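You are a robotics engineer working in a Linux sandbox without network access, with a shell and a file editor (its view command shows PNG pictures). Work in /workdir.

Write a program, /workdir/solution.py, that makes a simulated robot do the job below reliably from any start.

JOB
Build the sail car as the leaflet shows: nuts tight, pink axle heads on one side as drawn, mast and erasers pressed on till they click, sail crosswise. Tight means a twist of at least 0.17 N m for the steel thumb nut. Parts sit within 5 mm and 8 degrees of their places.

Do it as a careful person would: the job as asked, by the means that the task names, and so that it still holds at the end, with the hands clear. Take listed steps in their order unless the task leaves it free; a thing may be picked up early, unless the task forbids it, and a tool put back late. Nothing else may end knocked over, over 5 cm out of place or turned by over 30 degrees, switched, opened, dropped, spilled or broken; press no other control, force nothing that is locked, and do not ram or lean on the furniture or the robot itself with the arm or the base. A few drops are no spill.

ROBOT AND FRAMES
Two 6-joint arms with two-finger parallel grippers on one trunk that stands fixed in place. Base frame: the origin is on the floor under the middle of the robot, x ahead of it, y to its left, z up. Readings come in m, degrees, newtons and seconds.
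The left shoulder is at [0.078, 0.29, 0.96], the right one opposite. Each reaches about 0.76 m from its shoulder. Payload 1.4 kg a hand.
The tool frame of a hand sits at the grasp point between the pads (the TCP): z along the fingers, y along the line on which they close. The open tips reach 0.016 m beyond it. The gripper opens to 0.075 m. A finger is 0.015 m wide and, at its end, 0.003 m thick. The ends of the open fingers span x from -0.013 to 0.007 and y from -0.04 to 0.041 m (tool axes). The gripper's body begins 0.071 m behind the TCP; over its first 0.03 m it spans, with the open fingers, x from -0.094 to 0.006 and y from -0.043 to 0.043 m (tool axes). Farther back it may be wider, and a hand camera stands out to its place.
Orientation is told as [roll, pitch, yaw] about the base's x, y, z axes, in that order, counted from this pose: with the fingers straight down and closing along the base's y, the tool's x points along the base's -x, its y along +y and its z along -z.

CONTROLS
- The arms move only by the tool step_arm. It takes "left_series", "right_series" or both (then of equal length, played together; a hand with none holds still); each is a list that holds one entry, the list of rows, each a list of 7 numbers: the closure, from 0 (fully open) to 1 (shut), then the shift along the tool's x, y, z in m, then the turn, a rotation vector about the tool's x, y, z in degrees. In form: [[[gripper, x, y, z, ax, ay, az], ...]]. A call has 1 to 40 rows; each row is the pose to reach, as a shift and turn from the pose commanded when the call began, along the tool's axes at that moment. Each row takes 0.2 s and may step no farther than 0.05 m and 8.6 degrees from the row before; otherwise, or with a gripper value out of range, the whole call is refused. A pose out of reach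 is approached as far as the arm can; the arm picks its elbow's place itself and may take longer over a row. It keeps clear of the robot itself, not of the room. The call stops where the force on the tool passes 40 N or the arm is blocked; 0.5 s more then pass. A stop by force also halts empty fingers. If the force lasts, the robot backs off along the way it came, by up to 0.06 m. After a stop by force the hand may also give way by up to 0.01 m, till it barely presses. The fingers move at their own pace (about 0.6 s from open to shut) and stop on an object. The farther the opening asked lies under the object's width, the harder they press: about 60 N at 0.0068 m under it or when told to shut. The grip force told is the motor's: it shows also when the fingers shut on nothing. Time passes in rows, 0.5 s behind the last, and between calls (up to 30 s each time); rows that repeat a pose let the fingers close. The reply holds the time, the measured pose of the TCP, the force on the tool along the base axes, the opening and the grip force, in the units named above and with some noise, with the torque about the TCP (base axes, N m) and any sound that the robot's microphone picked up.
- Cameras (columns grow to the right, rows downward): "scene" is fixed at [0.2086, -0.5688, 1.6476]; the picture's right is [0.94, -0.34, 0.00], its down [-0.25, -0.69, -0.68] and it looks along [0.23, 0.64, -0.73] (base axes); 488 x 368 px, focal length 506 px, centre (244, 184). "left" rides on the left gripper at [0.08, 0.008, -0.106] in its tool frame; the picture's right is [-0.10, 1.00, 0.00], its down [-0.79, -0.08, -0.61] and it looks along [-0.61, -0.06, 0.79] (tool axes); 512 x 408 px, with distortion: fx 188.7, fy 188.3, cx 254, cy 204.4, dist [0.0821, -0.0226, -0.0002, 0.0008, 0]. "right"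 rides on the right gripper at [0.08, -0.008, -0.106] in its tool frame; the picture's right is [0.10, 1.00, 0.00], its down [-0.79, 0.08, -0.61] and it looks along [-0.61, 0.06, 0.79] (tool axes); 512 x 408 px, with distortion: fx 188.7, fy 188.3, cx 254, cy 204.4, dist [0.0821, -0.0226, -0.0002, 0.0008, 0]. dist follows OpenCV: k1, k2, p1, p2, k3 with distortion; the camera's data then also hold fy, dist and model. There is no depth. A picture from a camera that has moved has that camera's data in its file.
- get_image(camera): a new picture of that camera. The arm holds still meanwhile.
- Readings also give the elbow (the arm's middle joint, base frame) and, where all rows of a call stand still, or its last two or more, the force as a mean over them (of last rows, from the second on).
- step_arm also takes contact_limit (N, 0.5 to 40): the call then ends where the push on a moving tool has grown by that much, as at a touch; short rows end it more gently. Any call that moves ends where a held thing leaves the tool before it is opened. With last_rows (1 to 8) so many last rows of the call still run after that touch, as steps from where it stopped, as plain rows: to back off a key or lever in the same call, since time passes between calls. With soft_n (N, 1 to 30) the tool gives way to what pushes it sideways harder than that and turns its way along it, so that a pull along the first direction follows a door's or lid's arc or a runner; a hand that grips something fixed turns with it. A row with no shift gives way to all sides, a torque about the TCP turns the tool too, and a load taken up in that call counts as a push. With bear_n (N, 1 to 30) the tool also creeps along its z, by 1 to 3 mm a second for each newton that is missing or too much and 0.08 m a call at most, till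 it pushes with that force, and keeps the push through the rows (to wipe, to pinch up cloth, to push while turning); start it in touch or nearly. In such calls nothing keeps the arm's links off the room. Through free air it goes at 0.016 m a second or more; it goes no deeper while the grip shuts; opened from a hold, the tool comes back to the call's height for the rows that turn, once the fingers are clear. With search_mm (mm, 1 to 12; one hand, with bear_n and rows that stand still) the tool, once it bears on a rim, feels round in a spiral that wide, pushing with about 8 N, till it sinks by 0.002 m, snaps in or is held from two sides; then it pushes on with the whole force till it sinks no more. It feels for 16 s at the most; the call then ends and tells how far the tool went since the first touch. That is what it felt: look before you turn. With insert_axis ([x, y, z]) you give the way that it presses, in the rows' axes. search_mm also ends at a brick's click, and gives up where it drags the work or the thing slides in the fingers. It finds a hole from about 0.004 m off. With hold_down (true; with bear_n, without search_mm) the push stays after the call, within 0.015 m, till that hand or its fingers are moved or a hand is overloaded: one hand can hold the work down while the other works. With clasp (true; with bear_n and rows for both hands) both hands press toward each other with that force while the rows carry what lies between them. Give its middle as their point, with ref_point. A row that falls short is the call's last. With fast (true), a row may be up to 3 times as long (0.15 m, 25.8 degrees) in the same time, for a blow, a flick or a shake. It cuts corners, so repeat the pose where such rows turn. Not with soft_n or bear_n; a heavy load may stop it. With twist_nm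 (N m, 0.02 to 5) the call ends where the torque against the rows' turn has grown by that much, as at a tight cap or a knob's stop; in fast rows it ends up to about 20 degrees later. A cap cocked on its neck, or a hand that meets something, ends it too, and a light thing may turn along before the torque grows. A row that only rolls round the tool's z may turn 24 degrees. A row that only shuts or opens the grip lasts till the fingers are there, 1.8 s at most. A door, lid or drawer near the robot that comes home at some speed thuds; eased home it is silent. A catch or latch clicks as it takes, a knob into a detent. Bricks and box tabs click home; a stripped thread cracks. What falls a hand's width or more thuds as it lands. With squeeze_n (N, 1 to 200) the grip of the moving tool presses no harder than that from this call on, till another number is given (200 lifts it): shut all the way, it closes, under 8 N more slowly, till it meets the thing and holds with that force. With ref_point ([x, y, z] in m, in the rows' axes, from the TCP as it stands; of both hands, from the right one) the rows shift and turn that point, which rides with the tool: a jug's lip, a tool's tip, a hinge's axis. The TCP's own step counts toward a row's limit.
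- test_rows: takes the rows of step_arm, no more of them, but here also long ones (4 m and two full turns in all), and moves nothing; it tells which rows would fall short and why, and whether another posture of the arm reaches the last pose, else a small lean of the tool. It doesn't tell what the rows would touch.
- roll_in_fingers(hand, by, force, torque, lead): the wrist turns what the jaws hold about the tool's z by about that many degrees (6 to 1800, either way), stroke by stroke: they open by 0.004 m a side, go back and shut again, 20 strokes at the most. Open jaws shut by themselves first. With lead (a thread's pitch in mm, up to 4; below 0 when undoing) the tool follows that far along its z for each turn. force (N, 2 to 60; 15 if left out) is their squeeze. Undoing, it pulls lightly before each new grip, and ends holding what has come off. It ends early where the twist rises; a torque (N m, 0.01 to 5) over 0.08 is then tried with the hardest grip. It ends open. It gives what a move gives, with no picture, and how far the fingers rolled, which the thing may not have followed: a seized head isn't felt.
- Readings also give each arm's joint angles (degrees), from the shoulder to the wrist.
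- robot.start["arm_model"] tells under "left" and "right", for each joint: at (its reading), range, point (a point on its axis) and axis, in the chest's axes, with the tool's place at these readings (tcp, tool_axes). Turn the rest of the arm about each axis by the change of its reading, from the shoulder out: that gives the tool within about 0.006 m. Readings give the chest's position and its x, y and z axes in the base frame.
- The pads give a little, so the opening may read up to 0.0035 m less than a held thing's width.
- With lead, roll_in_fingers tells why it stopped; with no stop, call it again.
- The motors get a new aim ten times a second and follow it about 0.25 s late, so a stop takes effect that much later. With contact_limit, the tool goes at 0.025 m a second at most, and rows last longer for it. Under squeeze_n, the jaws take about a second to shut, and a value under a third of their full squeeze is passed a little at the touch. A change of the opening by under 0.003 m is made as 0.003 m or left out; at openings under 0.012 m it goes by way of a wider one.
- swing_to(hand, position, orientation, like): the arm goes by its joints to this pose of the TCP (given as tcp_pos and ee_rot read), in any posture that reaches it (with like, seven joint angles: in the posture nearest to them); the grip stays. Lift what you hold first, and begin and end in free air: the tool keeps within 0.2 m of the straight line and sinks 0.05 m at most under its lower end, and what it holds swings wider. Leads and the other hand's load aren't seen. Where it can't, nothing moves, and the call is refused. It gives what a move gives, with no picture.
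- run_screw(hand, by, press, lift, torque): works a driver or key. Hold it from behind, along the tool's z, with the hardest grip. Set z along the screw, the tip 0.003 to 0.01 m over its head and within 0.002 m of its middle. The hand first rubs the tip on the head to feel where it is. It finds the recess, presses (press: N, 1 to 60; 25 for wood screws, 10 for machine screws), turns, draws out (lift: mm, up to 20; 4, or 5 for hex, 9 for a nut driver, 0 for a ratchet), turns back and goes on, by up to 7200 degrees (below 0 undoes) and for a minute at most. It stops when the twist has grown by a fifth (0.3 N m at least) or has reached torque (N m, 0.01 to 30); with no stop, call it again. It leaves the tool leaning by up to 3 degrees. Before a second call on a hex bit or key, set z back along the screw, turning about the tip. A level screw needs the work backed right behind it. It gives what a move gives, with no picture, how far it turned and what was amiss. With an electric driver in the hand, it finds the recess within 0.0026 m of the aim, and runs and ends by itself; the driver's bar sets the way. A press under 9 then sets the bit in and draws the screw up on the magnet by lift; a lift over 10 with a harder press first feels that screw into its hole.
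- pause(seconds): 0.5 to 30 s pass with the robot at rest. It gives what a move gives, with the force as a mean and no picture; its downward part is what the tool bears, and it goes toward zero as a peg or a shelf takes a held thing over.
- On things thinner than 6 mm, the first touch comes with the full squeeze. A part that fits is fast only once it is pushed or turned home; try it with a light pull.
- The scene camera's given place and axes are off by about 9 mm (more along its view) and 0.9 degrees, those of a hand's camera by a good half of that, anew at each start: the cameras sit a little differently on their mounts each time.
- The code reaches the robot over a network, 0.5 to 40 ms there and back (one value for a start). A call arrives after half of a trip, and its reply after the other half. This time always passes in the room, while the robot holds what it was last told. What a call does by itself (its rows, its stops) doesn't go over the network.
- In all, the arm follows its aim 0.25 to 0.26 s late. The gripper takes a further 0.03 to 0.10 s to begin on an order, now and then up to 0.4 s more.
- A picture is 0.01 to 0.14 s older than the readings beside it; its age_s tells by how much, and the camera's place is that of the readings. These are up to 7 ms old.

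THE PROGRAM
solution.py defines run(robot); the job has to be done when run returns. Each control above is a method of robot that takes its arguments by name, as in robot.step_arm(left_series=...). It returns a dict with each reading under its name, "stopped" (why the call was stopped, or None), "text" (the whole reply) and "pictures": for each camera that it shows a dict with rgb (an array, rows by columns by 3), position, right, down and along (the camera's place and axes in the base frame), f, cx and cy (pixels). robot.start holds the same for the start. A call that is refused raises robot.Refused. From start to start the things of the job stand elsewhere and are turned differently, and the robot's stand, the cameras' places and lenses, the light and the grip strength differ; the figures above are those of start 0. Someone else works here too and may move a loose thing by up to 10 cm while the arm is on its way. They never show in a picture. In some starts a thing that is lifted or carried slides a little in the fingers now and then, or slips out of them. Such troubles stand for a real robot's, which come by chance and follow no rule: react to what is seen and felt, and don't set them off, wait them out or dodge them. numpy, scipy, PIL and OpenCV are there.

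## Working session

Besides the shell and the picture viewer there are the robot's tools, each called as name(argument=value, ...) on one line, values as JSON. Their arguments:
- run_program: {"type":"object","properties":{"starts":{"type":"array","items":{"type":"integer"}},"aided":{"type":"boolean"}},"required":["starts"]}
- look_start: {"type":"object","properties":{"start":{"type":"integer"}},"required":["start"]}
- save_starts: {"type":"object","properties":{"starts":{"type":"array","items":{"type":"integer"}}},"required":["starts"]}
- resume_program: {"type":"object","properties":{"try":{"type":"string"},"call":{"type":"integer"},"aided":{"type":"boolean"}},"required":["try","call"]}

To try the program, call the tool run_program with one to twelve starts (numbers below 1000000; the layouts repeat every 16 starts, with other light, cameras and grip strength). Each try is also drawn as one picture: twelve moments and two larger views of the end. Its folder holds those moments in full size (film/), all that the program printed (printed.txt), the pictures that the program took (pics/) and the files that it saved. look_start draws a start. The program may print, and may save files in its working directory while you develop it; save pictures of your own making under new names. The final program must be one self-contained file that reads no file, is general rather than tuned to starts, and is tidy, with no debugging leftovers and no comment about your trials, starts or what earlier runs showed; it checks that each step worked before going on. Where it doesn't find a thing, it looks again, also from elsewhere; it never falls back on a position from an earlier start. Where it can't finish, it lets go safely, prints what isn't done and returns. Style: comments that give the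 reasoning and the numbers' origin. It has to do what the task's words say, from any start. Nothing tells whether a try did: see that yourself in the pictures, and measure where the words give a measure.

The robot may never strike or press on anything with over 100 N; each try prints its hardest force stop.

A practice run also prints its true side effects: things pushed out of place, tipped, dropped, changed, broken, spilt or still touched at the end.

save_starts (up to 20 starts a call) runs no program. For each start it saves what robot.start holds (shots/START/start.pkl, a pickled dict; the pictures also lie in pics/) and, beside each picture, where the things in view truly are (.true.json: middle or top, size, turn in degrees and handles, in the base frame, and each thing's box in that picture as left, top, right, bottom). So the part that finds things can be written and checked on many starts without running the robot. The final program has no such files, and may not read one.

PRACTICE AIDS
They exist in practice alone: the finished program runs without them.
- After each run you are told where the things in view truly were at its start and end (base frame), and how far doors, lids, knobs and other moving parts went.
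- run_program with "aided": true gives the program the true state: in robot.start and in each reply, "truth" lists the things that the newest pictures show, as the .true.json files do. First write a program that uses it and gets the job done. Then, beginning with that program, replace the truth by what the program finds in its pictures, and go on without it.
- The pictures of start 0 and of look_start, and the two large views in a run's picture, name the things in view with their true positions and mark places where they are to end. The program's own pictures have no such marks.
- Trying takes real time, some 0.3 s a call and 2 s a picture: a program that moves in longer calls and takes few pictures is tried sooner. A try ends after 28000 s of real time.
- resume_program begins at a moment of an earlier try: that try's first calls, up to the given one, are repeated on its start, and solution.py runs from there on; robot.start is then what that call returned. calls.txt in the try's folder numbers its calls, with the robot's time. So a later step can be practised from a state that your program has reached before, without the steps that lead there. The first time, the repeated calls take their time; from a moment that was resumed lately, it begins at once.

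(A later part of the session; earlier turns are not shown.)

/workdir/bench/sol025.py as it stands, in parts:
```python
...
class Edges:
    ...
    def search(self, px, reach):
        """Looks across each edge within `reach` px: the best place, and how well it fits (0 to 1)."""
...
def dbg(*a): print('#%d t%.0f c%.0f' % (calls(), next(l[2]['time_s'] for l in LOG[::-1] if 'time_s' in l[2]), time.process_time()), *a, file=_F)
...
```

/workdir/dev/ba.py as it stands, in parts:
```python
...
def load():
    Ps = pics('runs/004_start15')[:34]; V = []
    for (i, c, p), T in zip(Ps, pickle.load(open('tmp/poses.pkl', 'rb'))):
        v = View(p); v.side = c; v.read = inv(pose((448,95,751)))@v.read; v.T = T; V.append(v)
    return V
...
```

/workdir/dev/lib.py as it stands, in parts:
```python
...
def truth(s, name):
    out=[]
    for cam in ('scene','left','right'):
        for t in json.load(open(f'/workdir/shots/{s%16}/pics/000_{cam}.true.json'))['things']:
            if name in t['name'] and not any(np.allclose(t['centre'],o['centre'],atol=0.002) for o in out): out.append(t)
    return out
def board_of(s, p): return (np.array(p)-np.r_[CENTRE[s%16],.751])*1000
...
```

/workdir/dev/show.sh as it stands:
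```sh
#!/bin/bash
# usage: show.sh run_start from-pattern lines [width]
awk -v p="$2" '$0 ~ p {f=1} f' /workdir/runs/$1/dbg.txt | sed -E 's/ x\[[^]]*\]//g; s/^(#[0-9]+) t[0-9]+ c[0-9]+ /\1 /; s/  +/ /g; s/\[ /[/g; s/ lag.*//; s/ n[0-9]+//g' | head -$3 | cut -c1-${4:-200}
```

```bash
cd /workdir; dev/show.sh 025_start100 "STEP 11" 62 175
```

```text
#466 === STEP 11 the rear hub eraser go 0
#466 TAKE hub eraser right cost 13.7 z src [-0. 0.17 -0.98] dst [0.76 0.17 -0.63] at [-58.2 -61.1 26.2] g [13.7 0. 20.7] q [44. 35. 133. -33. 115. -60.]
#469 L78 r 0.84 | hub eraser 0.75/0.75 t0.99 p[49.7 -251.9 8.3] z[0. -1. 0.] E[0 0 0]
#471 home [-0.3 -0.2 -1.4] [-0.1 0. -0.1]
#475 home [-2. 0.1 -3.4] [0. 0.4 0.1]
#476 grip right 0 12 gap 13.4
#479 L79 r 0.83 | hub eraser 0.47/0.47 t0.56 p[-56.8 -102.6 25. ] z[-0.01 -1. 0. ] E[0 0 0]
#479 L80 r 0.83 | hub eraser 0.46/0.00 t0.56 p[-56.8 -102.6 25. ] z[-0.01 -1. 0. ] E[0 0 0]
#479 TAKE axle left cost 18.2 z src [0.31 -0.77 -0.56] dst [0.31 -0.77 -0.56] at [-57.2 71.4 26.3] g [-7.5 0. -3.3] q [23. 34. 132. -33. 54. -66.]
#481 L81 l 0.83 | axle 0.63/0.63 t0.99 p[-57.1 79. 26.2] z[-0.01 -1. 0. ] E[1 -2 0]
#481 L82 l 0.83 | axle 0.66/0.00 t0.99 p[-57.1 79. 26.2] z[-0.01 -1. 0. ] E[1 -2 0]
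#482 home [-0.2 1. 0.6] [0. -0.1 -0.2]
#484 home [-0.5 -0.3 0.1] [0. 0.2 0.1]
#485 grip left 0 40 gap 15.3
#485 short l 7.7 [0.1 7.7 -0.1] [0. 0. -0.3]
#486 short l 4.5 [-1.2 4.5 -0.8] [0.1 0.7 0.3]
#487 short l 4.3 [-1.1 4.3 -1. ] [0.2 0.7 0.5]
#488 short l 3.6 [-0.9 3.6 -0.6] [0.3 0.6 0.4]
#489 short l 3.1 [-1. 3.1 -0.3] [0.4 0.6 0.4]
#490 TRUTH pencil [-57 -1 26] y-1.0 t90 | wheel [59 46 25] y0.0 t90 | wheel [57 -48 25] y0.0 t90 | pencil [58 -2 26] y-1.0 t90 | wheel [-57 47 25] y-1.0 t90 | wheel [-58 -49 2
#492 home [0.8 0.1 0.6] [0. -0.1 0.2]
#493 short r 21.6 [0.4 -21.6 -1.4] [0. -0.1 0.2]
#493 short r 21.6 [0.4 -21.6 -1.4] [0. -0.1 0.2]
#494 short r 13.0 [0.5 -13. 0.5] [0. 0. 0.]
#495 short r 4.4 [-0.5 -4.4 -0.3] [0.1 0. -0.2]
#496 short r -2.0 [0.5 2. 0. ] [0. 0. -0.2]
#497 TRUTH pencil [-58 -2 26] y-1.0 t90 | pencil [58 -2 26] y-1.0 t90 | eraser [-58 -78 26] y-1.0 t90
#498 grip right 0 35.0 gap 14.7
#498 short r -2.0 [0.4 2. 0. ] [-0.1 0. -0.2]
#498 short l -1.2 [-0.7 -1.2 0.1] [0. 0. -0.2]
#499 short r -1.2 [1.8 1.2 -0.2] [-0.2 -0.2 -0.2]
#499 short l -0.4 [0.8 -0.4 0.8] [-0.2 -0.1 -0.3]
#500 short r 0.2 [0.7 -0.2 0.2] [-0.1 -0.1 -0.2]
#500 short l -0.2 [0.8 -0.2 0.9] [-0.3 -0.1 -0.6]
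#501 short r 0.1 [0.2 -0.1 1.2] [-0.3 0. 0. ]
#501 short l -2.4 [-0.1 -2.4 1.1] [-0.5 0.1 -0.8]
#502 pressed False
#503 TRUTH pencil [-58 -5 27] y0.0 t90 | pencil [58 -2 26] y-1.0 t90 | eraser [-59 -79 27] y0.0 t90
#505 grip right 34.5 gap 34.9
#507 grip left 33.7 gap 33.4
#509 L83 l 0.84 | axle 0.49/0.49 t0.99 p[-57.4 71.7 26.2] z[-0.01 -1. 0. ] E[0 -2 0]
#509 L84 l 0.84 | axle 0.64/0.00 t0.99 p[-57.4 71.7 26.2] z[-0.01 -1. 0. ] E[0 -2 0]
#510 L85 r 0.90 | hub eraser 0.30/0.42 t0.93 p[-58.2 -61.1 26.2] z[-0.01 -1. 0. ] E[-1 1 4]
#510 L86 r 0.90 | hub eraser 0.52/0.52 t0.99 p[-57.1 -62.9 25.3] z[-0.06 -1. -0.05] E[-1 0 2]
#511 TRUTH pencil [-58 -5 26] y0.0 t90 | pencil [58 -2 26] y-1.0 t90 | eraser [50 -190 8] y90.0 t90 | eraser [-57 -81 22] y21.0 t104
#511 checkpoint 11
#511 === STEP 11 the rear hub eraser go 1
#511 TAKE hub eraser right cost 15.5 z src [0.18 0.53 -0.83] dst [0.15 0.5 -0.85] at [-58.2 -61.1 26.2] g [-10.5 0. 19.2] q [15. 39. 113. 12. 65. 107.]
#514 L87 r 0.90 | hub eraser 0.48/0.48 t0.89 p[-56.8 -64.2 25.4] z[-0.05 -1. -0.05] E[-1 -2 2]
#514 L88 r 0.90 | hub eraser 0.79/0.79 t0.94 p[-57.5 -64.2 24.3] z[0.05 -0.99 -0.1 ] E[0 -2 1]
#516 home [1. 0.2 -0.5] [0.1 -0.2 0.1]
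#518 home [0.7 0.7 0.1] [-0.1 0.1 0.2]
#519 grip right 0 12 gap 16.2
#519 TAKE axle left cost 16.8 z src [-0.02 -0.64 -0.77] dst [-0.02 -0.64 -0.77] at [-57.2 71.4 26.3] g [7.2 0. -5.9] q [13. 46. 104. 20. 51. 106.]
#521 L89 l 0.89 | axle 0.47/0.47 t0.60 p[-57.4 73.8 26.2] z[-0.01 -1. 0. ] E[0 0 0]
#521 L90 l 0.89 | axle 0.45/0.00 t0.60 p[-57.4 73.8 26.2] z[-0.01 -1. 0. ] E[0 0 0]
#522 home [0.9 0.2 0.8] [0.1 0.1 -0.1]
#524 home [0. -1. 0.] [-0.1 -0.2 0. ]
#525 grip left 0 40 gap 15.5
#525 short l 2.5 [-0.2 2.5 -0.1] [0. 0. 0.1]
#526 short l 1.4 [-0.7 1.4 -0.1] [0.2 0.5 0. ]
#527 TRUTH pencil [-57 -6 26] y0.0 t90 | wheel [59 46 25] y0.0 t90 | wheel [57 -48 25] y0.0 t90 | pencil [58 -2 26] y0.0 t90 | wheel [-57 47 25] y0.0 t90 | wheel [-57 -48 25] 
```

```bash
cd /workdir && grep -n "hunt\|STEP\|!!!" runs/025_start85/dbg.txt | cut -c1-170 | head -30; for s in 81 83 86 82; do grep -A40 "STEP 15" runs/025_start$s/dbg.txt | grep "TURN\|home\|TRUTH sail\|sail 0" | cut -c1-200 | head -7; echo; done
```

```text
1:#0 t0 c1 === STEP 0 finding the kit go 0
3:#4 t4 c4 hunt mast eraser True 1.07 [-86.7 -72.9   8.3] [ 1.    0.06 -0.  ] False
4:#4 t4 c5 hunt nut True 0.99 [-145.  -115.9    7. ] [0. 0. 1.] False
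5:#4 t4 c7 hunt nut True 0.69 [-0.5 46.5 11.9] [ 0.02  1.   -0.  ] False
6:#5 t12 c9 !!! NoWay no place from which the right hand sees it watch<survey<attempt<go<build<run
10:#9 t21 c10 === STEP 1 the deck go 0
12:#11 t24 c12 hunt nut True 0.99 [-145.  -115.9    7. ] [ 0. -0.  1.] True
14:#14 t32 c14 hunt nut True 0.66 [163.3 135.4  -1.2] [0.62 0.01 0.79] False
17:#18 t39 c17 hunt nut True 0.63 [180.  142.3   0.9] [ 0.05  1.   -0.  ] False
19:#21 t48 c20 hunt mast eraser True 1.08 [-86.7 -72.8   8.3] [1.   0.06 0.  ] True
36:#40 t79 c23 === STEP 2 the rear nut go 0
40:#43 t87 c26 hunt nut True 0.89 [ -76.8 -151.9    7.1] [-0.  0.  1.] True
41:#43 t87 c26 !!! Trouble the nut is no longer where it was take<g<carry<bring<hook_in<fit_nut
43:#44 t87 c26 === STEP 2 the rear nut go 1
92:#104 t225 c30 === STEP 3 the front nut go 0
93:#104 t225 c31 !!! NoWay no way to take the nut to its place bring<hook_in<fit_nut<attempt<go<build
95:#105 t225 c31 === STEP 3 the front nut go 1
96:#106 t229 c32 !!! NoWay no way to take the nut to its place bring<hook_in<fit_nut<attempt<go<build
98:#107 t229 c32 === STEP 3 the front nut go 2
99:#107 t229 c32 !!! NoWay no way to take the nut to its place bring<hook_in<fit_nut<attempt<go<build
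101:#108 t229 c32 === STEP 3 the front nut go 3
102:#108 t229 c33 !!! NoWay no way to take the nut to its place bring<hook_in<fit_nut<attempt<go<build
104:#109 t229 c33 === STEP 3 the front nut go 4
105:#109 t229 c34 !!! NoWay no way to take the nut to its place bring<hook_in<fit_nut<attempt<go<build
107:#110 t229 c34 === STEP 3 the front nut go 5
108:#110 t229 c34 !!! NoWay no way to take the nut to its place bring<hook_in<fit_nut<attempt<go<build
#583 t948 c62 TURN sail [ 0.9  0.8 -0.2  0.2 -0.1 49.3] ('left', array([ 0.77, -0.  , -0.64]))
#586 t956 c62 L101 l 0.87 n886 x[-0.4 -0.4  0.6  0.  -0.1  0. ] | sail 0.88/0.88 t0.82 n156 x[ 0.1  1.  -0.1  0.1 -0.1 -1.3] p[101.7   1.3  77.6] z[0. 0. 1.] E[-1  0  0]
#590 t963 c62   home [-0.5  0.5  0.2] [-0.1  0.1  0. ]
#592 t965 c62 L102 l 0.89 n907 x[0.2 0.2 0.3 0.  0.  0. ] | sail 0.93/0.93 t0.88 n211 x[ 0.6 -0.9  0.2 -0.1  0.  -3.8] p[102.4   0.3  77.6] z[0. 0. 1.] E[-1 -1  0]
#593 t965 c62    TRUTH sail [103   1 115] y-94.0 t0
#596 t971 c63   home [ 0.6 -0.6  0.1] [ 0.1 -0.3 -0.1]
#597 t973 c63   home [0.2 0.4 0. ] [ 0.1 -0.3  0. ]

#583 t966 c66 TURN sail [-0.3  2.   0.2 -0.3  0.  50.4] ('left', array([ 0.64, -0.01, -0.77]))
#586 t973 c66 L105 l 0.87 n961 x[-0.5  1.   0.3  0.  -0.2 -0.1] | sail 0.92/0.92 t0.84 n127 x[0.4 2.8 0.7 0.  0.4 0. ] p[102.    0.3  77.7] z[0. 0. 1.] E[-2  0  0]
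#590 t980 c67   home [0.1 0.4 0.4] [-0.2  0.1  0.1]
#592 t983 c67 L106 l 0.87 n1109 x[0.2 0.4 0.3 0.  0.  0. ] | sail 0.90/0.90 t0.86 n252 x[ 0.7  0.5  0.5  0.2 -0.1 -1.3] p[102.9   0.7  77.7] z[0. 0. 1.] E[-1  0  0]
#593 t983 c67    TRUTH sail [104   1 115] y-92.0 t0
#598 t990 c67   home [ 0.2 -0.1 -1.2] [-0.1  0.   0.1]
#602 t996 c67   home [ 1.1 -0.1 -1.4] [ 0.  -0.2 -0.1]

#612 t981 c68 TURN sail [ 0.   0.  -0.2  0.6  1.3 31.1] ('left', array([ 0.64, -0.01, -0.77]))
#615 t988 c69 L103 l 0.87 n990 x[-0.3  0.  -0.5  0.1  0.   0. ] | sail 0.90/0.90 t0.85 n160 x[ -0.1   0.2   0.1   0.8   0.3 -11.3] p[102.2  -1.   77.7] z[-0.01  0.    1.  ] E[-1  0  0]
#618 t994 c69   home [-0.7  0.  -0.1] [-0.2  0.1  0.1]
#620 t997 c69 L104 l 0.88 n1011 x[0.2 1.1 0.8 0.  0.  0. ] | sail 0.97/0.97 t0.84 n175 x[ 0.7 -0.3  0.4 -0.1 -0.3 -3.1] p[102.4  -1.1  77.8] z[0. 0. 1.] E[-2  0  0]
#621 t997 c69    TRUTH sail [104  -1 115] y-94.0 t0
#624 t1004 c69   home [-0.7  0.6 -0.3] [0.1 0.3 0.3]
#626 t1006 c69   home [0.4 0.  0.4] [ 0.1 -0.1 -0.1]

#562 t930 c71 TURN sail [-0.3  0.6  0.   0.4 -0.5 36.2] ('left', array([ 0.65, -0.01, -0.76]))
#565 t937 c72 L105 l 0.87 n1051 x[-0.6  0.8 -0.3  0.   0.  -0.1] | sail 0.84/0.84 t0.81 n151 x[ 0.1  1.   0.2  0.7 -0.2  0.7] p[103.    0.7  77.5] z[0. 0. 1.] E[0 0 0]
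#569 t944 c72   home [ 0.1 -0.2  1.2] [ 0.1 -0.2  0. ]
#571 t947 c72 L106 l 0.87 n1109 x[ 0.5 -0.1  0.2  0.   0.   0. ] | sail 0.90/0.90 t0.86 n247 x[ 0.3  0.3  0.3  0.4  0.  -0.6] p[103.6   0.9  77.5] z[0. 0. 1.] E[-1  0  0]
#572 t947 c72    TRUTH sail [104   1 115] y-91.0 t0
#576 t956 c72   home [ 0.8 -0.5  0.2] [ 0.   0.1 -0.1]
#577 t957 c72   home [-0.4 -0.3  0. ] [ 0.   0.1 -0.1]
```

```bash
cd /workdir && grep "TAKE\|pressed\|STEP 1[12]\|snap" runs/025_start100/dbg.txt | sed -n '/STEP 11/,$p' | sed -E 's/ t[0-9]+ c[0-9]+//; s/z src.*dst/dst/; s/  +/ /g' | cut -c1-150; cat > /tmp/p1.py <<'EOF'
exec(open('/workdir/dev/lib.py').read())
import re
for run in sorted(glob.glob('/workdir/runs/025_start*')):
    log=pickle.load(open(run+'/log.pkl','rb')); s=run[-3:]+': '
    for i,(n,k,o) in enumerate(log):
        if n=='step_arm' and 'left_series' in k and 'right_series' in k:
            L,R=np.array(k['left_series'][0]),np.array(k['right_series'][0])
            s+='#%d %dN L%.0f R%.0f%s | '%(i, (len(L)-4)/2*2.5, 1000*np.linalg.norm(L[:,1:4],axis=1).max(),1000*np.linalg.norm(R[:,1:4],axis=1).max(),' SNAP' if 'snap' in o['text'] else '')
    print(s)
EOF
timeout 500 python /tmp/p1.py
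```

```text
#466 === STEP 11 the rear hub eraser go 0
#466 TAKE hub eraser right cost 13.7 dst [ 0.76 0.17 -0.63] at [-58.2 -61.1 26.2] g [13.7 0. 20.7] q [ 44. 35. 133. -33. 115. -60.]
#479 TAKE axle left cost 18.2 dst [ 0.31 -0.77 -0.56] at [-57.2 71.4 26.3] g [-7.5 0. -3.3] q [ 23. 34. 132. -33. 54. -66.]
#502 pressed False
#511 === STEP 11 the rear hub eraser go 1
#511 TAKE hub eraser right cost 15.5 dst [ 0.15 0.5 -0.85] at [-58.2 -61.1 26.2] g [-10.5 0. 19.2] q [ 15. 39. 113. 12. 65. 107.]
#519 TAKE axle left cost 16.8 dst [-0.02 -0.64 -0.77] at [-57.2 71.4 26.3] g [ 7.2 0. -5.9] q [ 13. 46. 104. 20. 51. 106.]
#536 pressed False
#546 === STEP 11 the rear hub eraser go 2
#546 TAKE hub eraser right cost 10.8 dst [ 0. 0.64 -0.77] at [-58.2 -61.1 26.2] g [-9.7 0. 19.5] q [ 11. 46. 105. 21. 52. 105.]
#553 TAKE axle left cost 18.2 dst [ 0.29 -0.77 -0.57] at [-57.2 71.4 26.3] g [-7.5 0. -3.3] q [ 23. 34. 131. -30. 53. -66.]
#567 pressed False
#577 === STEP 11 the rear hub eraser go 3
#577 TAKE hub eraser right cost 11.4 dst [ 0. 0.64 -0.77] at [-58.2 -61.1 26.2] g [-9.7 0. 19.5] q [ 11. 46. 105. 21. 52. 105.]
#584 TAKE axle left cost 18.2 dst [ 0.29 -0.77 -0.57] at [-57.2 71.4 26.3] g [-7.5 0. -3.3] q [ 23. 34. 131. -30. 53. -66.]
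#597 pressed False
#605 === STEP 11 the rear hub eraser go 4
#605 TAKE hub eraser right cost 11.0 dst [ 0. 0.64 -0.77] at [-58.2 -61.1 26.2] g [-9.7 0. 19.5] q [ 11. 46. 105. 21. 52. 105.]
#614 TAKE axle left cost 18.2 dst [ 0.29 -0.77 -0.57] at [-57.2 71.4 26.3] g [-7.5 0. -3.3] q [ 23. 34. 131. -29. 53. -66.]
#630 pressed False
#638 === STEP 11 the rear hub eraser go 5
#638 TAKE hub eraser right cost 10.6 dst [ 0. 0.64 -0.77] at [-58.2 -61.1 26.2] g [-9.7 0. 19.5] q [ 11. 46. 105. 21. 52. 105.]
#647 TAKE axle left cost 18.2 dst [ 0.28 -0.77 -0.57] at [-57.2 71.4 26.3] g [-7.5 0. -3.3] q [ 23. 34. 130. -29. 53. -66.]
#667 pressed False
100: #499 7N L46 R64 | #500 7N L52 R60 | #501 7N L53 R59 | #502 7N L55 R61 | #533 15N L55 R51 | #534 20N L76 R83 | #535 25N L94 R104 | #536 30N L109 R123 | #564 15N L77 R53 | #565 20N L103 R69 | #566 25N L128 R85 | #567 27N L140 R96 | #594 15N L78 R55 | #595 20N L105 R69 | #596 25N L128 R86 | #597 25N L127 R86 | #627 15N L78 R52 | #628 20N L103 R68 | #629 25N L127 R84 | #630 25N L132 R89 | #664 15N L77 R49 | #665 20N L104 R68 | #666 25N L127 R85 | #667 25N L131 R88 | 
t81: #457 15N L67 R60 SNAP | #505 15N L66 R84 SNAP | 
t82: #435 15N L50 R75 SNAP | #497 12N L86 R94 SNAP | 
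t83: #457 15N L49 R68 SNAP | #504 12N L90 R90 SNAP | 
t85: 
t86: #487 15N L57 R102 SNAP | #532 15N L71 R101 SNAP | 
t88: #382 15N L74 R48 SNAP | #424 15N L81 R68 | #425 17N L102 R80 SNAP | 
t91: #421 15N L74 R47 SNAP | #461 7N L55 R41 | #462 7N L63 R41 | #463 7N L63 R40 | #464 7N L64 R42 | #497 15N L71 R59 SNAP | 
t93: #494 15N L58 R74 SNAP | #532 12N L68 R87 | #533 12N L74 R83 | #534 12N L74 R84 | #535 12N L76 R84 | #567 15N L57 R91 SNAP | 
t94: #370 15N L56 R107 SNAP | #408 10N L43 R86 | #409 10N L46 R84 | #410 10N L46 R84 | #411 10N L46 R84 | #445 15N L57 R73 SNAP | 
t95: #387 15N L58 R84 SNAP | #427 7N L49 R51 | #428 7N L55 R65 | #429 7N L55 R65 | #430 7N L55 R66 | #461 15N L58 R88 SNAP | 
t96: #474 15N L64 R62 SNAP | #513 7N L51 R55 | #514 7N L61 R50 | #515 7N L62 R51 | #516 7N L61 R51 | #543 15N L66 R94 SNAP | 
```

```bash
cd /workdir && dev/show.sh 025_start100 "^#527 " 62 200 | grep -v "home\|L9[0-9] l" | sed -E 's/wheel \[5[0-9][^|]*\| //g; s/pencil \[58[^|]*\| //' | cut -c1-190
```

```text
#527 TRUTH pencil [-57 -6 26] y0.0 t90 | wheel [-57 47 25] y0.0 t90 | wheel [-57 -48 25] y0.0 t90
#528 short r 3.3 [0.9 -3.3 -2.1] [5.5 0.2 3.3]
#529 short r 1.9 [0.5 -1.9 -2.1] [-0.7 0.3 -0.6]
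#530 short r 1.0 [0.1 -1. -2. ] [-0.6 0.3 -0.5]
#531 TRUTH pencil [-57 -7 26] y0.0 t91 | eraser [-57 -81 24] y6.0 t96
#532 grip right 0 35.0 gap 15.8
#532 short r 0.9 [0.2 -0.9 -1.8] [-0.7 0.3 -0.5]
#532 short l -0.3 [-0.4 -0.3 -0.1] [0. 0. 0.]
#533 short r 0.8 [-0.4 -0.8 -2. ] [-0.3 0.1 0.1]
#533 short l -0.4 [-0.3 -0.4 -0.4] [-0.2 0. -0.3]
#534 short r -0.2 [-1.1 0.2 -0.9] [0. 0.3 0.1]
#534 short l -2.3 [-0.5 -2.3 0.5] [-0.3 0.4 -0.4]
#535 short r -0.4 [-1.2 0.4 -1.6] [0.1 0.2 0.1]
#535 short l -2.6 [-0.4 -2.6 0.3] [-0.2 0.2 -0.3]
#536 pressed False
#537 TRUTH pencil [-58 -7 27] y-1.0 t90 | eraser [-58 -79 25] y9.0 t100
#539 grip right 34.5 gap 34.2
#542 grip left 33.7 gap 33.4
#545 L93 r 0.89 | hub eraser 0.75/0.75 t0.96 p[-58.3 -60.8 26.1] z[-0.01 -1. 0. ] E[-1 0 2]
#546 TRUTH pencil [-58 -7 26] y0.0 t90 | eraser [50 -190 8] y90.0 t90 | eraser [-58 -79 24] y7.0 t98
#546 checkpoint 11
#546 === STEP 11 the rear hub eraser go 2
#546 TAKE hub eraser right cost 10.8 z src [0.01 0.64 -0.76] dst [0. 0.64 -0.77] at [-58.2 -61.1 26.2] g [-9.7 0. 19.5] q [11. 46. 105. 21. 52. 105.]
#549 L94 r 0.92 | hub eraser 0.90/0.90 t0.96 p[-58.5 -61.7 25.8] z[0. -1. 0.] E[0 -1 2]
#553 grip right 0 12 gap 16.4
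#553 TAKE axle left cost 18.2 z src [0.29 -0.77 -0.57] dst [0.29 -0.77 -0.57] at [-57.2 71.4 26.3] g [-7.5 0. -3.3] q [23. 34. 131. -30. 53. -66.]
#559 grip left 0 40 gap 15.5
#559 short l -0.6 [-0.4 -0.6 0. ] [0. 0. 0.2]
#560 TRUTH pencil [-57 -7 26] y0.0 t90 | wheel [-57 47 26] y177.0 t90 | wheel [-58 -48 26] y0.0 t90
#561 short r 1.1 [0.1 -1.1 -0.8] [0.2 -0.1 0.5]
#562 TRUTH pencil [-57 -8 26] y1.0 t91 | eraser [-57 -80 24] y4.0 t97
#563 grip right 0 35.0 gap 16.2
#563 short r 1.0 [-0.1 -1. -0.7] [0.2 -0.1 0.5]
#563 short l -0.1 [-0.2 -0.1 -0.1] [0. 0.1 -0.1]
#564 short r 0.6 [-0.2 -0.6 -0.6] [0.3 0.3 0. ]
#564 short l 0.5 [-0.3 0.5 -0.2] [0. 0.1 0. ]
#565 short r 0.6 [-2.1 -0.6 -0.9] [0.1 0.4 0.2]
#565 short l -1.0 [-1.6 -1. 0.3] [-0.5 0. -0.5]
#566 short r -0.7 [-1.3 0.7 -1.2] [0.3 0.3 0.3]
#566 short l -1.6 [-1.8 -1.6 0.3] [-0.5 0.4 -0.4]
#567 pressed False
#568 TRUTH pencil [-58 -6 27] y2.0 t91 | pencil [57 -1 26] y0.0 t90 | eraser [-58 -78 24] y4.0 t97
#570 grip right 34.5 gap 34.0
#573 grip left 33.7 gap 33.4
#576 L99 r 0.87 | hub eraser 0.91/0.91 t0.95 p[-58.1 -60.9 26. ] z[-0.02 -1. 0. ] E[0 -1 2]
#577 TRUTH pencil [-58 -6 26] y0.0 t90 | pencil [57 -1 26] y0.0 t90 | eraser [50 -190 8] y90.0 t90 | eraser [-58 -78 24] y6.0 t99
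#577 checkpoint 11
#577 === STEP 11 the rear hub eraser go 3
#577 TAKE hub eraser right cost 11.4 z src [0.01 0.64 -0.76] dst [0. 0.64 -0.77] at [-58.2 -61.1 26.2] g [-9.7 0. 19.5] q [11. 46. 105. 21. 52. 105.]
#580 L100 r 0.86 | hub eraser 0.90/0.90 t0.95 p[-57.9 -60.6 25.9] z[-0.03 -1. 0. ] E[-1 -1 2]
```

```bash
cd /workdir && ls runs/025_start100/ | grep -v "^look\|^cp" ; ls runs/025_start100/look* | sed -n '86,100p' | xargs -n1 basename | tr '\n' ' '; grep -h "TRUTH" runs/025_start*/dbg.txt -B2 | grep -A2 "pressed True" | grep "TRUTH.*eraser \[-\?5" | sed -E 's/ +/ /g; s/\[ /[/g' | grep -o "pencil \[[^]]*\]\|eraser \[[^]]*\]\|^#[0-9]*" | tr '\n' ' ' | tr '#' '\n' | head -24
```

```text
calls.txt
dbg.txt
film
film.png
log.pkl
pics
printed.txt
solution.py
look083l.jpg look084l.jpg look085r.jpg look086r.jpg look087r.jpg look088r.jpg look089l.jpg look090l.jpg look091l.jpg look092l.jpg look093r.jpg look094r.jpg look095l.jpg look096l.jpg look097l.jpg 
458 pencil [-58 -5 27] pencil [59 -6 26] eraser [-59 -78 27] 
506 pencil [-58 -5 26] pencil [58 -8 26] eraser [56 -81 26] eraser [-59 -78 26] 
436 pencil [-57 -7 26] pencil [59 -1 26] eraser [-58 -80 25] 
498 pencil [-58 -7 26] pencil [58 -6 27] eraser [57 -78 26] eraser [-58 -80 26] 
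458 pencil [-57 -8 26] pencil [59 -1 26] eraser [-58 -80 25] 
505 pencil [-58 -7 26] pencil [58 -8 26] eraser [57 -81 26] eraser [-58 -80 26] 
488 pencil [-58 -5 26] pencil [58 -1 26] eraser [-59 -77 27] 
383 pencil [-57 -4 26] pencil [59 -4 26] eraser [-58 -76 26] 
426 pencil [-58 -4 26] pencil [58 -8 27] eraser [57 -81 26] eraser [-59 -77 26] 
422 pencil [-58 -8 26] pencil [58 -3 26] eraser [-59 -80 26] 
495 pencil [-58 -5 26] pencil [58 -2 26] eraser [-59 -78 26] 
568 pencil [-58 -5 26] pencil [58 -9 27] eraser [57 -81 24] eraser [-58 -78 26] 
371 pencil [-58 -7 26] pencil [59 -7 26] eraser [-58 -80 25] 
446 pencil [-58 -7 26] pencil [58 -8 26] eraser [58 -81 26] eraser [-58 -79 26] 
388 pencil [-58 -8 27] pencil [58 0 26] eraser [-58 -80 24] 
462 pencil [-58 -7 26] pencil [59 -7 27] eraser [60 -80 25] eraser [-58 -80 26] 
475 pencil [-58 -8 27] pencil [58 -2 26] eraser [-59 -80 27] 
544 pencil [-58 -7 26] pencil [58 -8 26] eraser [57 -81 24] eraser [-59 -80 26] 
```

```bash
cd /workdir && cat > /tmp/p2.py <<'EOF'
import glob,re
for f in sorted(glob.glob('/workdir/runs/02[25]_start*/dbg.txt')):
    L=open(f).read().splitlines(); step=''
    for i,l in enumerate(L):
        if 'STEP' in l: step=l.split('STEP')[1].split()[0]+'g'+l.split()[-1]
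        if 'pressed' in l and step[:2] in('11','12'):
            t=re.sub(r'\[ +','[',re.sub(' +',' ',L[i+1])); x='-5' if step[:2]=='11' else '[56]'
            m=re.findall(r'(pencil|eraser) \[(%s\d) (-?\d+) (\d+)\] y(\S+) t(\d+)'%x,t)
            m=[a for a in m if a[3]!='8']
            e=[a for a in m if a[0]=='eraser']
            if e and (abs(int(e[0][5])-90)>2 or 'False' in l): print(f.split('/')[3],step,l.split()[-1],[' '.join(a[1:]) for a in m])
EOF
python /tmp/p2.py
```

```text
022_start75 12g0 False ['58 -8 26 169.0 90', '56 -81 27 -2.0 89']
022_start75 12g1 True ['58 -8 26 48.0 91', '57 -81 24 7.0 94']
022_start78 12g0 False ['58 -8 26 -1.0 90', '57 -82 27 0.0 90']
025_start100 11g0 False ['-58 -5 27 0.0 90', '-59 -79 27 0.0 90']
025_start100 11g1 False ['-58 -7 27 -1.0 90', '-58 -79 25 9.0 100']
025_start100 11g2 False ['-58 -6 27 2.0 91', '-58 -78 24 4.0 97']
025_start100 11g3 False ['-58 -6 27 0.0 90', '-58 -78 25 8.0 100']
025_start100 11g4 False ['-58 -7 26 1.0 91', '-58 -78 24 9.0 99']
025_start100 11g5 False ['-58 -7 26 1.0 91', '-58 -79 24 7.0 98']
025_start91 12g0 False ['57 -8 26 179.0 90', '56 -82 26 -1.0 90']
025_start91 12g1 True ['58 -8 26 176.0 91', '57 -80 24 7.0 94']
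025_start93 12g0 False ['58 -6 26 179.0 90', '57 -80 25 1.0 90']
025_start93 12g1 True ['58 -9 27 177.0 91', '57 -81 24 18.0 95']
025_start94 12g0 False ['59 -8 26 -6.0 90', '58 -82 27 1.0 91']
025_start95 11g0 True ['-58 -8 27 1.0 91', '-58 -80 24 7.0 93']
025_start95 12g0 False ['58 -8 27 166.0 91', '58 -82 26 2.0 91']
025_start96 12g0 False ['58 -8 26 179.0 90', '57 -83 26 -1.0 90']
025_start96 12g1 True ['58 -8 26 177.0 91', '57 -81 24 24.0 95']
```

```bash
cd /workdir && cat > /tmp/p3.py <<'EOF'
exec(open('/workdir/dev/lib.py').read())
import re
rows=[]
for f in sorted(glob.glob('/workdir/runs/02[1245]_start*/dbg.txt')):
    s=int(re.findall(r'start(\d+)',f)[0]); last=''
    for l in open(f):
        if 'STEP 2' in l: break
        m=re.search(r'hunt (nut|mast eraser) True (\S+) \[([^]]*)\] \[([^]]*)\] (\w+)',l)
        if m:
            p=np.array(m[3].split(),float)
            d=min(np.linalg.norm(p-board_of(s,t['centre'])) for t in truth(s,'nut' if m[1]=='nut' else 'orange'))
            rows.append((m[1][:3],float(m[2]),d,s,p))
for k in ('nut','mas'):
    good=sorted(r[1] for r in rows if r[0]==k and r[2]<8); print(k,'true',len(good),good[:22])
    print(k,'false',[(r[1],r[3],np.round(r[4]).astype(int).tolist()) for r in rows if r[0]==k and r[2]>=8])
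EOF
timeout 300 python /tmp/p3.py; sed -n 1,20p runs/025_start85/dbg.txt | cut -c1-120 | grep " L"; python - <<'EOF'
import cv2,glob,numpy as np
fs=sorted(glob.glob('/workdir/runs/025_start85/look00[1-5]*.jpg')); print(fs)
ims=[cv2.resize(cv2.imread(f),None,fx=0.55,fy=0.55,interpolation=cv2.INTER_AREA) for f in fs]
ims+= [ims[0]*0]*(6-len(ims))
cv2.imwrite('/workdir/tmp/a.png',np.vstack([np.hstack(ims[:3]),np.hstack(ims[3:6])]))
EOF
```

```text
nut true 146 [0.65, 0.66, 0.68, 0.71, 0.71, 0.72, 0.72, 0.72, 0.72, 0.73, 0.74, 0.74, 0.74, 0.75, 0.75, 0.76, 0.76, 0.76, 0.77, 0.77, 0.77, 0.77]
nut false [(0.77, 52, [-125, -123, 12]), (0.78, 56, [-124, -124, 12]), (0.66, 59, [-125, -124, 12]), (0.65, 77, [-94, -179, 12]), (0.64, 77, [2, 46, 12]), (0.69, 85, [0, 46, 12]), (0.66, 85, [163, 135, -1]), (0.63, 85, [180, 142, 1])]
mas true 75 [0.68, 0.71, 0.76, 0.77, 0.78, 0.79, 0.79, 0.8, 0.81, 0.83, 0.84, 0.85, 0.85, 0.85, 0.86, 0.87, 0.88, 0.89, 0.89, 0.89, 0.9, 0.9]
mas false [(0.67, 93, [173, -25, -3])]
#4 t4 c2 L1 l 0.91 n2954 x[14.6 -6.8 -2.9  0.6 -3.7 -0.5]
#7 t17 c10 L2 r 0.88 n1800 x[14.1  8.9 -0.5 -1.   2.4  1.9]
#11 t24 c10 L3 r 0.78 n1709 x[-0.7 -1.1  1.7  0.2  0.1  0. ]
#14 t32 c13 L4 l 0.77 n1914 x[ 0.4  2.5  0.5 -0.1  0.2  0.1]
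#16 t36 c15 L5 l 0.84 n2223 x[-0.9 -2.2  0.2  0.1  0.   0.2]
#18 t39 c15 L6 l 0.77 n1002 x[-2.3 -2.2  0.  -0.1 -0.3  0.1]
#21 t48 c18 L7 r 0.84 n2573 x[-0.8  1.7 -0.1 -0.1  0.  -0.2]
['/workdir/runs/025_start85/look001l.jpg', '/workdir/runs/025_start85/look002r.jpg', '/workdir/runs/025_start85/look003r.jpg', '/workdir/runs/025_start85/look004l.jpg', '/workdir/runs/025_start85/look005l.jpg']
```

View /workdir/tmp/a.png

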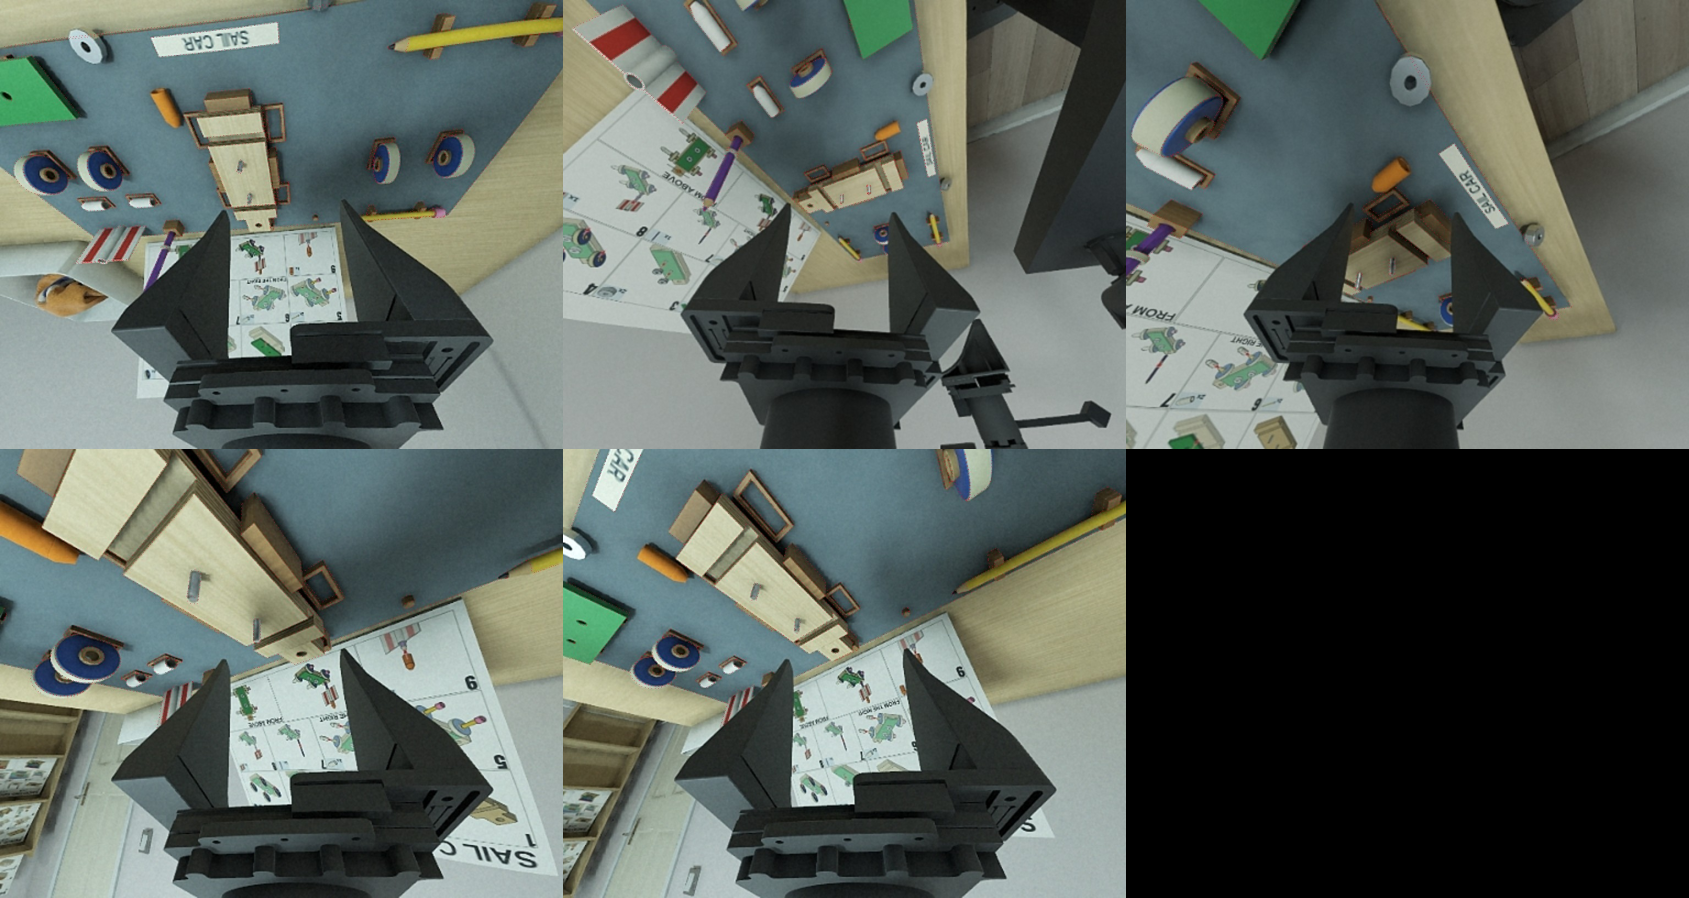

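```bash
cd /workdir && dev/show.sh 025_start82 "STEP 12" 12 190; echo; dev/show.sh 025_start91 "STEP 10" 18 190; echo; dev/show.sh 025_start86 "STEP 6" 70 170 | grep -v "home\|TRUTH" | cut -c1-150 | head -48
```

```text
#444 === STEP 12 the front hub eraser go 0
#444 TAKE hub eraser right cost 12.1 z src [-0. 0.5 -0.87] dst [0.16 0.5 -0.85] at [57. -62.3 26.2] g [-13.2 0. 20.7] q [23. 61. 68. 29. 67. 110.]
#447 L84 r 0.74 | hub eraser 0.86/0.86 t0.99 p[50. -171.6 8.3] z[0. -1. 0.] E[0 0 0]
#449 home [-0.4 0. -1.4] [0. 0.1 0. ]
#453 home [0.6 0.7 -0.5] [0. -0.1 0.1]
#454 grip right 0 12 gap 23.6
#455 grip right 34.5 gap 34.5
#459 home [0.4 0. 1.4] [0. -0.1 0. ]
#460 grip right 0 12 gap 10.0
#461 grip right 34.5 gap 34.0
#462 !!! Trouble the hub eraser is not between the pads take<g<carry<bring<approach<fit_hub
#463 TRUTH pencil [-58 -7 26] y0.0 t90 | pencil [59 -1 26] y-7.0 t90 | eraser [51 -189 8] y65.0 t90 | eraser [-58 -80 26] y0.0 t90

#319 === STEP 10 the front axle go 0
#319 TAKE axle left cost 1.4 z src [0.3 -0.5 -0.81] dst [0.43 -0.51 -0.75] at [59.3 75.3 26.2] g [-9. 0. 0.3] q [26. 44. 99. -3. 76. -70.]
#321 L64 l 0.62 | axle 0.66/0.66 t0.81 p[120.4 318.4 17.2] z[0. -1. 0.] E[0 -1 0]
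#321 L65 l 0.63 | axle 0.68/0.00 t0.81 p[120.4 318.4 17.2] z[0. -1. 0.] E[0 -1 0]
#327 home [-1.4 0. -2.5] [0. 0.1 0. ]
#331 home [-0.3 -0.2 -2.2] [-0.2 0.1 0.2]
#332 grip left 0 40 gap 15.4
#335 L66 l 0.70 | axle 0.58/0.58 t0.75 p[57.7 229.7 24.3] z[-0.01 -1. 0. ] E[0 -1 0] | chassis 0.00/0.00 t0.43 p[0.3 -0.1 0. ] z[0. 0. 1.] E[0 0 0]
#335 L67 l 0.70 | axle 0.53/0.00 t0.75 p[57.7 229.7 24.3] z[-0.01 -1. 0. ] E[0 -1 0]
#335 TAKE wheel right cost 0.8 z src [0.5 0. -0.87] dst [0.5 0. -0.87] at [57.8 -46.9 25.2] g [-0.8 29.5 0. ] q [28. 56. 65. 35. 101. 25.]
#337 L68 r 0.80 | wheel 0.59/0.59 t0.86 p[57.6 -46.9 24.9] z[0.01 -1. 0. ] E[2 0 0]
#337 L69 r 0.80 | wheel 0.60/0.00 t0.86 p[57.6 -46.9 24.9] z[0.01 -1. 0. ] E[2 0 0]
#343 home [-0.9 -0.9 -2. ] [-0.2 0.4 0.1]
#347 !!! Trouble something holds the right hand up home_in<g<take<g<regrip<fit_axle
#348 TRUTH pencil [-58 -2 26] y-1.0 t90 | wheel [57 47 25] y0.0 t90 | wheel [61 -46 26] y1.0 t90 | pencil [57 151 24] y-2.0 t90 | wheel [-57 47 25] y-3.0 t90 | wheel [-59 -48 26] y180.0 t90
#348 === STEP 10 the front axle go 1
#349 L70 l 0.68 | axle 0.56/0.56 t0.70 p[57.5 229.6 24.4] z[-0.01 -1. 0. ] E[0 -1 0]
#349 L71 l 0.68 | axle 0.48/0.00 t0.70 p[57.5 229.6 24.4] z[-0.01 -1. 0. ] E[0 -1 0]

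#198 === STEP 6 the left rear wheel go 0
#198 TAKE wheel left cost 0.0 z src [0. 0. -1.] dst [-0.17 0. -0.98] at [-58. 47.5 25.5] g [1. 29.5 0. ] q [22. 48. 80. 61. 86. 19.]
#200 L34 l 0.73 | wheel 0.84/0.84 t0.85 p[0.3 270.1 25.5] z[0. -1. 0.] E[0 0 1]
#205 grip left 0 20 gap 13.6
#208 L35 l 0.86 | wheel 0.71/0.71 t0.82 p[-56.8 50.1 47.7] z[-0.01 -1. 0. ] E[0 0 7]
#208 L36 l 0.86 | wheel 0.69/0.00 t0.82 p[-56.8 50.1 47.7] z[-0.01 -1. 0. ] E[0 0 7]
#211 short l 8.9 [-0.6 -0.5 8.9] [0.2 0. 0. ]
#212 short l 5.4 [2.2 -0.1 5.4] [-0.2 -0.6 0.1]
#214 short l 6.9 [0.1 0.1 6.9] [0. 0. 0.2]
#215 short l 5.3 [0.7 -1. 5.3] [-0.1 -0.3 0.1]
#217 short l 8.3 [0.3 0.6 8.3] [0. 0. 0.]
#218 short l 5.7 [1.1 0.2 5.7] [-0.1 -0.3 0. ]
#220 short l 7.0 [0.6 0.5 7. ] [0. 0. 0.2]
#221 short l 5.4 [1.5 -1.2 5.4] [-0.1 -0.3 0. ]
#224 short l 7.9 [-0.6 -0.9 7.9] [-0.1 0. 0.1]
#225 short l 5.9 [0.3 -1.6 5.9] [-0.3 -0.1 0.1]
#229 short l 8.6 [0.2 1.1 8.6] [0.2 0. -0.2]
#230 short l 5.5 [0.8 0.9 5.5] [0. -0.1 -0.1]
#232 !!! Trouble the wheel does not go down into its frame fit_wheel<attempt<go<build<run<<module>
#233 === STEP 6 the left rear wheel go 1
#234 L37 l 0.83 | wheel 0.69/0.69 t0.83 p[-57.4 49.1 48.8] z[0. -1. 0.] E[0 0 6]
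#234 L38 l 0.83 | wheel 0.69/0.00 t0.83 p[-57.4 49.1 48.8] z[0. -1. 0.] E[0 0 6]
#236 L39 l 0.83 | wheel 0.51/0.51 t0.73 p[-57.4 51.1 46.3] z[0. -1. 0.] E[-2 0 5]
#236 L40 l 0.84 | wheel 0.54/0.00 t0.73 p[-57.4 51.1 46.3] z[0. -1. 0.] E[-2 0 5]
#238 short l 9.8 [0.7 -0.2 9.8] [0. 0. -0.1]
#239 short l 5.3 [0.5 -0.5 5.3] [0.1 0.2 0. ]
#240 short l 5.2 [0.5 -0.3 5.2] [0. 0. -0.1]
#242 short l 7.3 [-0.8 0.4 7.3] [0.1 0. 0.1]
#243 short l 5.3 [0.8 -1.2 5.3] [-0.1 -0.4 -0.1]
#245 short l 9.7 [0.5 0.2 9.7] [0.2 0. 0.1]
#246 short l 5.1 [0.6 0.5 5.1] [0. -0.3 0.2]
#247 short l 5.1 [0.5 0.2 5.1] [-0.1 -0.3 -0.1]
#250 short l 10.5 [0.4 0.8 10.5] [0.1 0. 0.2]
#251 short l 5.6 [1.2 -0.6 5.6] [-0.2 -0.4 0. ]
#252 short l 5.2 [0.8 -0.4 5.2] [-0.1 -0.3 0. ]
#254 short l 9.2 [0.2 -0.6 9.2] [-0.1 0. 0.2]
#255 short l 5.1 [0.6 -1.2 5.1] [-0.1 -0.1 0.1]
#256 short l 5.2 [0.6 -1.2 5.2] [-0.1 -0.1 0.1]
#260 short l 9.1 [-0.2 1.3 9.1] [0.5 0. -0.1]
#261 short l 5.1 [0.1 1.5 5.1] [0.4 -0.1 0. ]
#262 short l 5.1 [0.1 1.5 5.1] [0.4 -0.1 0. ]
#264 !!! Trouble the wheel does not go down into its frame fit_wheel<attempt<go<build<run<<module>
```

```bash
cd /workdir && cat > /tmp/p4.py <<'EOF'
exec(open('/workdir/dev/lib.py').read())
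run,a,b,side=sys.argv[1],int(sys.argv[2]),int(sys.argv[3]),sys.argv[4]
log=pickle.load(open(f'/workdir/runs/{run}/log.pkl','rb')); s=int(run.split('start')[1])
for i in range(a,b+1):
    n,k,o=log[i]
    if n=='step_arm':
        r=k.get(side+'_series'); r=np.array(r[0]) if r else None
        print(i,len(r) if r is not None else '-', (r[-1]*[1,1000,1000,1000,1,1,1]).round(2) if r is not None else '', 'tcp',board_of(s,o[side+'_tcp_pos']).round(1),o[side+'_ee_rot'],'F',o[side+'_force'],'gap',o[side+'_finger_gap'])
EOF
python /tmp/p4.py 025_start91 335 347 right; echo; python /tmp/p4.py 025_start82 447 461 right;  python - <<'EOF'
import cv2,glob,numpy as np
ims=[cv2.imread(f)[100:600,200:850] for f in ('/workdir/runs/025_start91/look068r.jpg','/workdir/runs/025_start82/look084r.jpg')]
cv2.imwrite('/workdir/tmp/a.png',np.hstack(ims))
EOF
```

```text
336 13 [   0.72 -215.53  246.76  183.12   -0.91  -22.22   -0.56] tcp [ 38.5 -50.3  85.8] [1.2, -26.9, 0.5] F [-2.5, -1.4, 0.6] gap 0.0209
338 6 [ 0.72  5.63 -2.72 21.84 -0.42  0.36 -0.07] tcp [ 44.  -49.4  66.3] [1.4, -27.2, 0.2] F [0.4, 0.4, 0.4] gap 0.0209
339 3 [ 0.72  1.64 -0.91  2.2   0.09  0.27 -0.07] tcp [ 44.3 -49.8  61.3] [1.3, -26.7, 0.5] F [-3.3, -2.1, 0.9] gap 0.0209
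340 3 [ 0.72 -0.34 -0.41 -1.93  0.05  0.01  0.02] tcp [ 44.1 -49.9  61.4] [1.3, -26.7, 0.5] F [1.9, 0.5, 0.9] gap 0.0209
341 3 [ 0.72 -0.51 -0.31 -1.79  0.04 -0.03  0.03] tcp [ 42.8 -50.8  61. ] [1.2, -26.5, 0.5] F [7.9, 5.7, -0.6] gap 0.0209
342 3 [ 0.72 -1.56  0.4  -1.53 -0.07 -0.23  0.05] tcp [ 42.  -51.   60.7] [1.0, -26.3, 0.6] F [0.2, 0.2, -0.9] gap 0.0209
343 3 [ 0.72 -2.34  0.59 -1.47 -0.15 -0.36  0.12] tcp [ 42.7 -51.2  61.4] [1.1, -26.4, 0.6] F [0.5, -0.4, -1.1] gap 0.0209
344 6 [ 0.72  6.27 -0.02 18.17  0.25  0.28 -0.05] tcp [ 49.2 -47.7  62. ] [1.9, -27.8, 0.2] F [-3.2, -1.1, 3.0] gap 0.0209
345 3 [ 0.72  5.13 -2.28  6.51  0.35  0.67 -0.04] tcp [ 53.4 -47.9  62.2] [2.0, -28.6, 0.0] F [-2.2, -0.6, 6.1] gap 0.0209
346 3 [ 0.72  4.24 -0.98  0.48  0.14  0.67 -0.13] tcp [ 53.2 -48.   62.1] [1.9, -28.5, 0.1] F [-0.1, -0.3, 6.9] gap 0.0209
347 3 [ 0.72  0.44  0.67 -0.14 -0.11  0.16  0.02] tcp [ 53.1 -47.8  62. ] [1.9, -28.4, 0.1] F [-3.8, -1.1, 4.6] gap 0.0209

448 6 [ 0.54 -5.76 -0.6  23.02 -0.21  0.13 -0.11] tcp [  44.5 -191.1   37.8] [3.7, 29.6, -83.1] F [-1.9, -1.5, 0.8] gap 0.0348
449 3 [ 0.54 -0.87  0.35  1.56 -0.05 -0.05 -0.03] tcp [  44.6 -191.    34.4] [3.7, 29.6, -83.1] F [-1.6, -1.2, 0.0] gap 0.0348
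450 5 [ 0.54 -2.66 -0.11 11.62 -0.09  0.   -0.05] tcp [  45.7 -187.4   23.2] [4.0, 29.6, -82.9] F [-3.0, -0.2, 1.5] gap 0.0348
451 3 [ 0.54 -0.32 -0.69  0.67  0.13 -0.01  0.07] tcp [  45.7 -187.3   23. ] [4.0, 29.6, -82.9] F [-2.6, -1.1, 0.8] gap 0.0348
452 3 [ 0.54 -0.31 -0.69  0.47  0.13 -0.01  0.07] tcp [  45.5 -186.5   21.8] [4.0, 29.6, -82.8] F [-1.3, -0.1, 1.4] gap 0.0348
453 3 [ 0.54 -0.42 -0.49 -0.8   0.09  0.01  0.14] tcp [  45.5 -186.7   21.8] [4.0, 29.6, -82.8] F [0.0, -0.1, 1.3] gap 0.0348
454 1 [1. 0. 0. 0. 0. 0. 0.] tcp [  43.8 -187.2   19. ] [3.4, 29.6, -83.6] F [-2.2, -0.6, 0.1] gap 0.0236
455 1 [0.54 0.   0.   0.   0.   0.   0.  ] tcp [  43.7 -187.2   18.1] [3.5, 29.6, -83.5] F [0.6, -0.3, -0.4] gap 0.0345
456 5 [ 0.54  2.62  3.67 -8.99 -0.7   0.12 -0.61] tcp [  43.6 -189.3   21.7] [3.2, 29.6, -83.4] F [0.4, -0.5, -2.0] gap 0.0345
457 3 [ 0.54  2.17  1.47 -1.81 -0.31  0.07 -0.3 ] tcp [  45.1 -188.6   25.8] [3.9, 29.6, -83.0] F [0.3, 0.8, -0.4] gap 0.0345
458 3 [ 0.54 -0.04 -0.15  1.06  0.04 -0.01 -0.01] tcp [  46.5 -188.    26.8] [4.2, 29.6, -82.8] F [0.9, 0.3, -1.0] gap 0.0345
459 3 [ 0.54 -0.8  -1.46  1.56  0.29 -0.03  0.14] tcp [  45.4 -188.1   26.1] [4.0, 29.6, -82.9] F [-1.8, 0.3, 0.0] gap 0.0345
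460 1 [1. 0. 0. 0. 0. 0. 0.] tcp [  46.9 -186.4   31. ] [4.6, 29.9, -82.1] F [10.7, 1.3, -1.1] gap 0.01
461 1 [0.54 0.   0.   0.   0.   0.   0.  ] tcp [  45.7 -187.2   28.5] [4.3, 29.8, -82.5] F [0.6, 0.1, 0.5] gap 0.034
```

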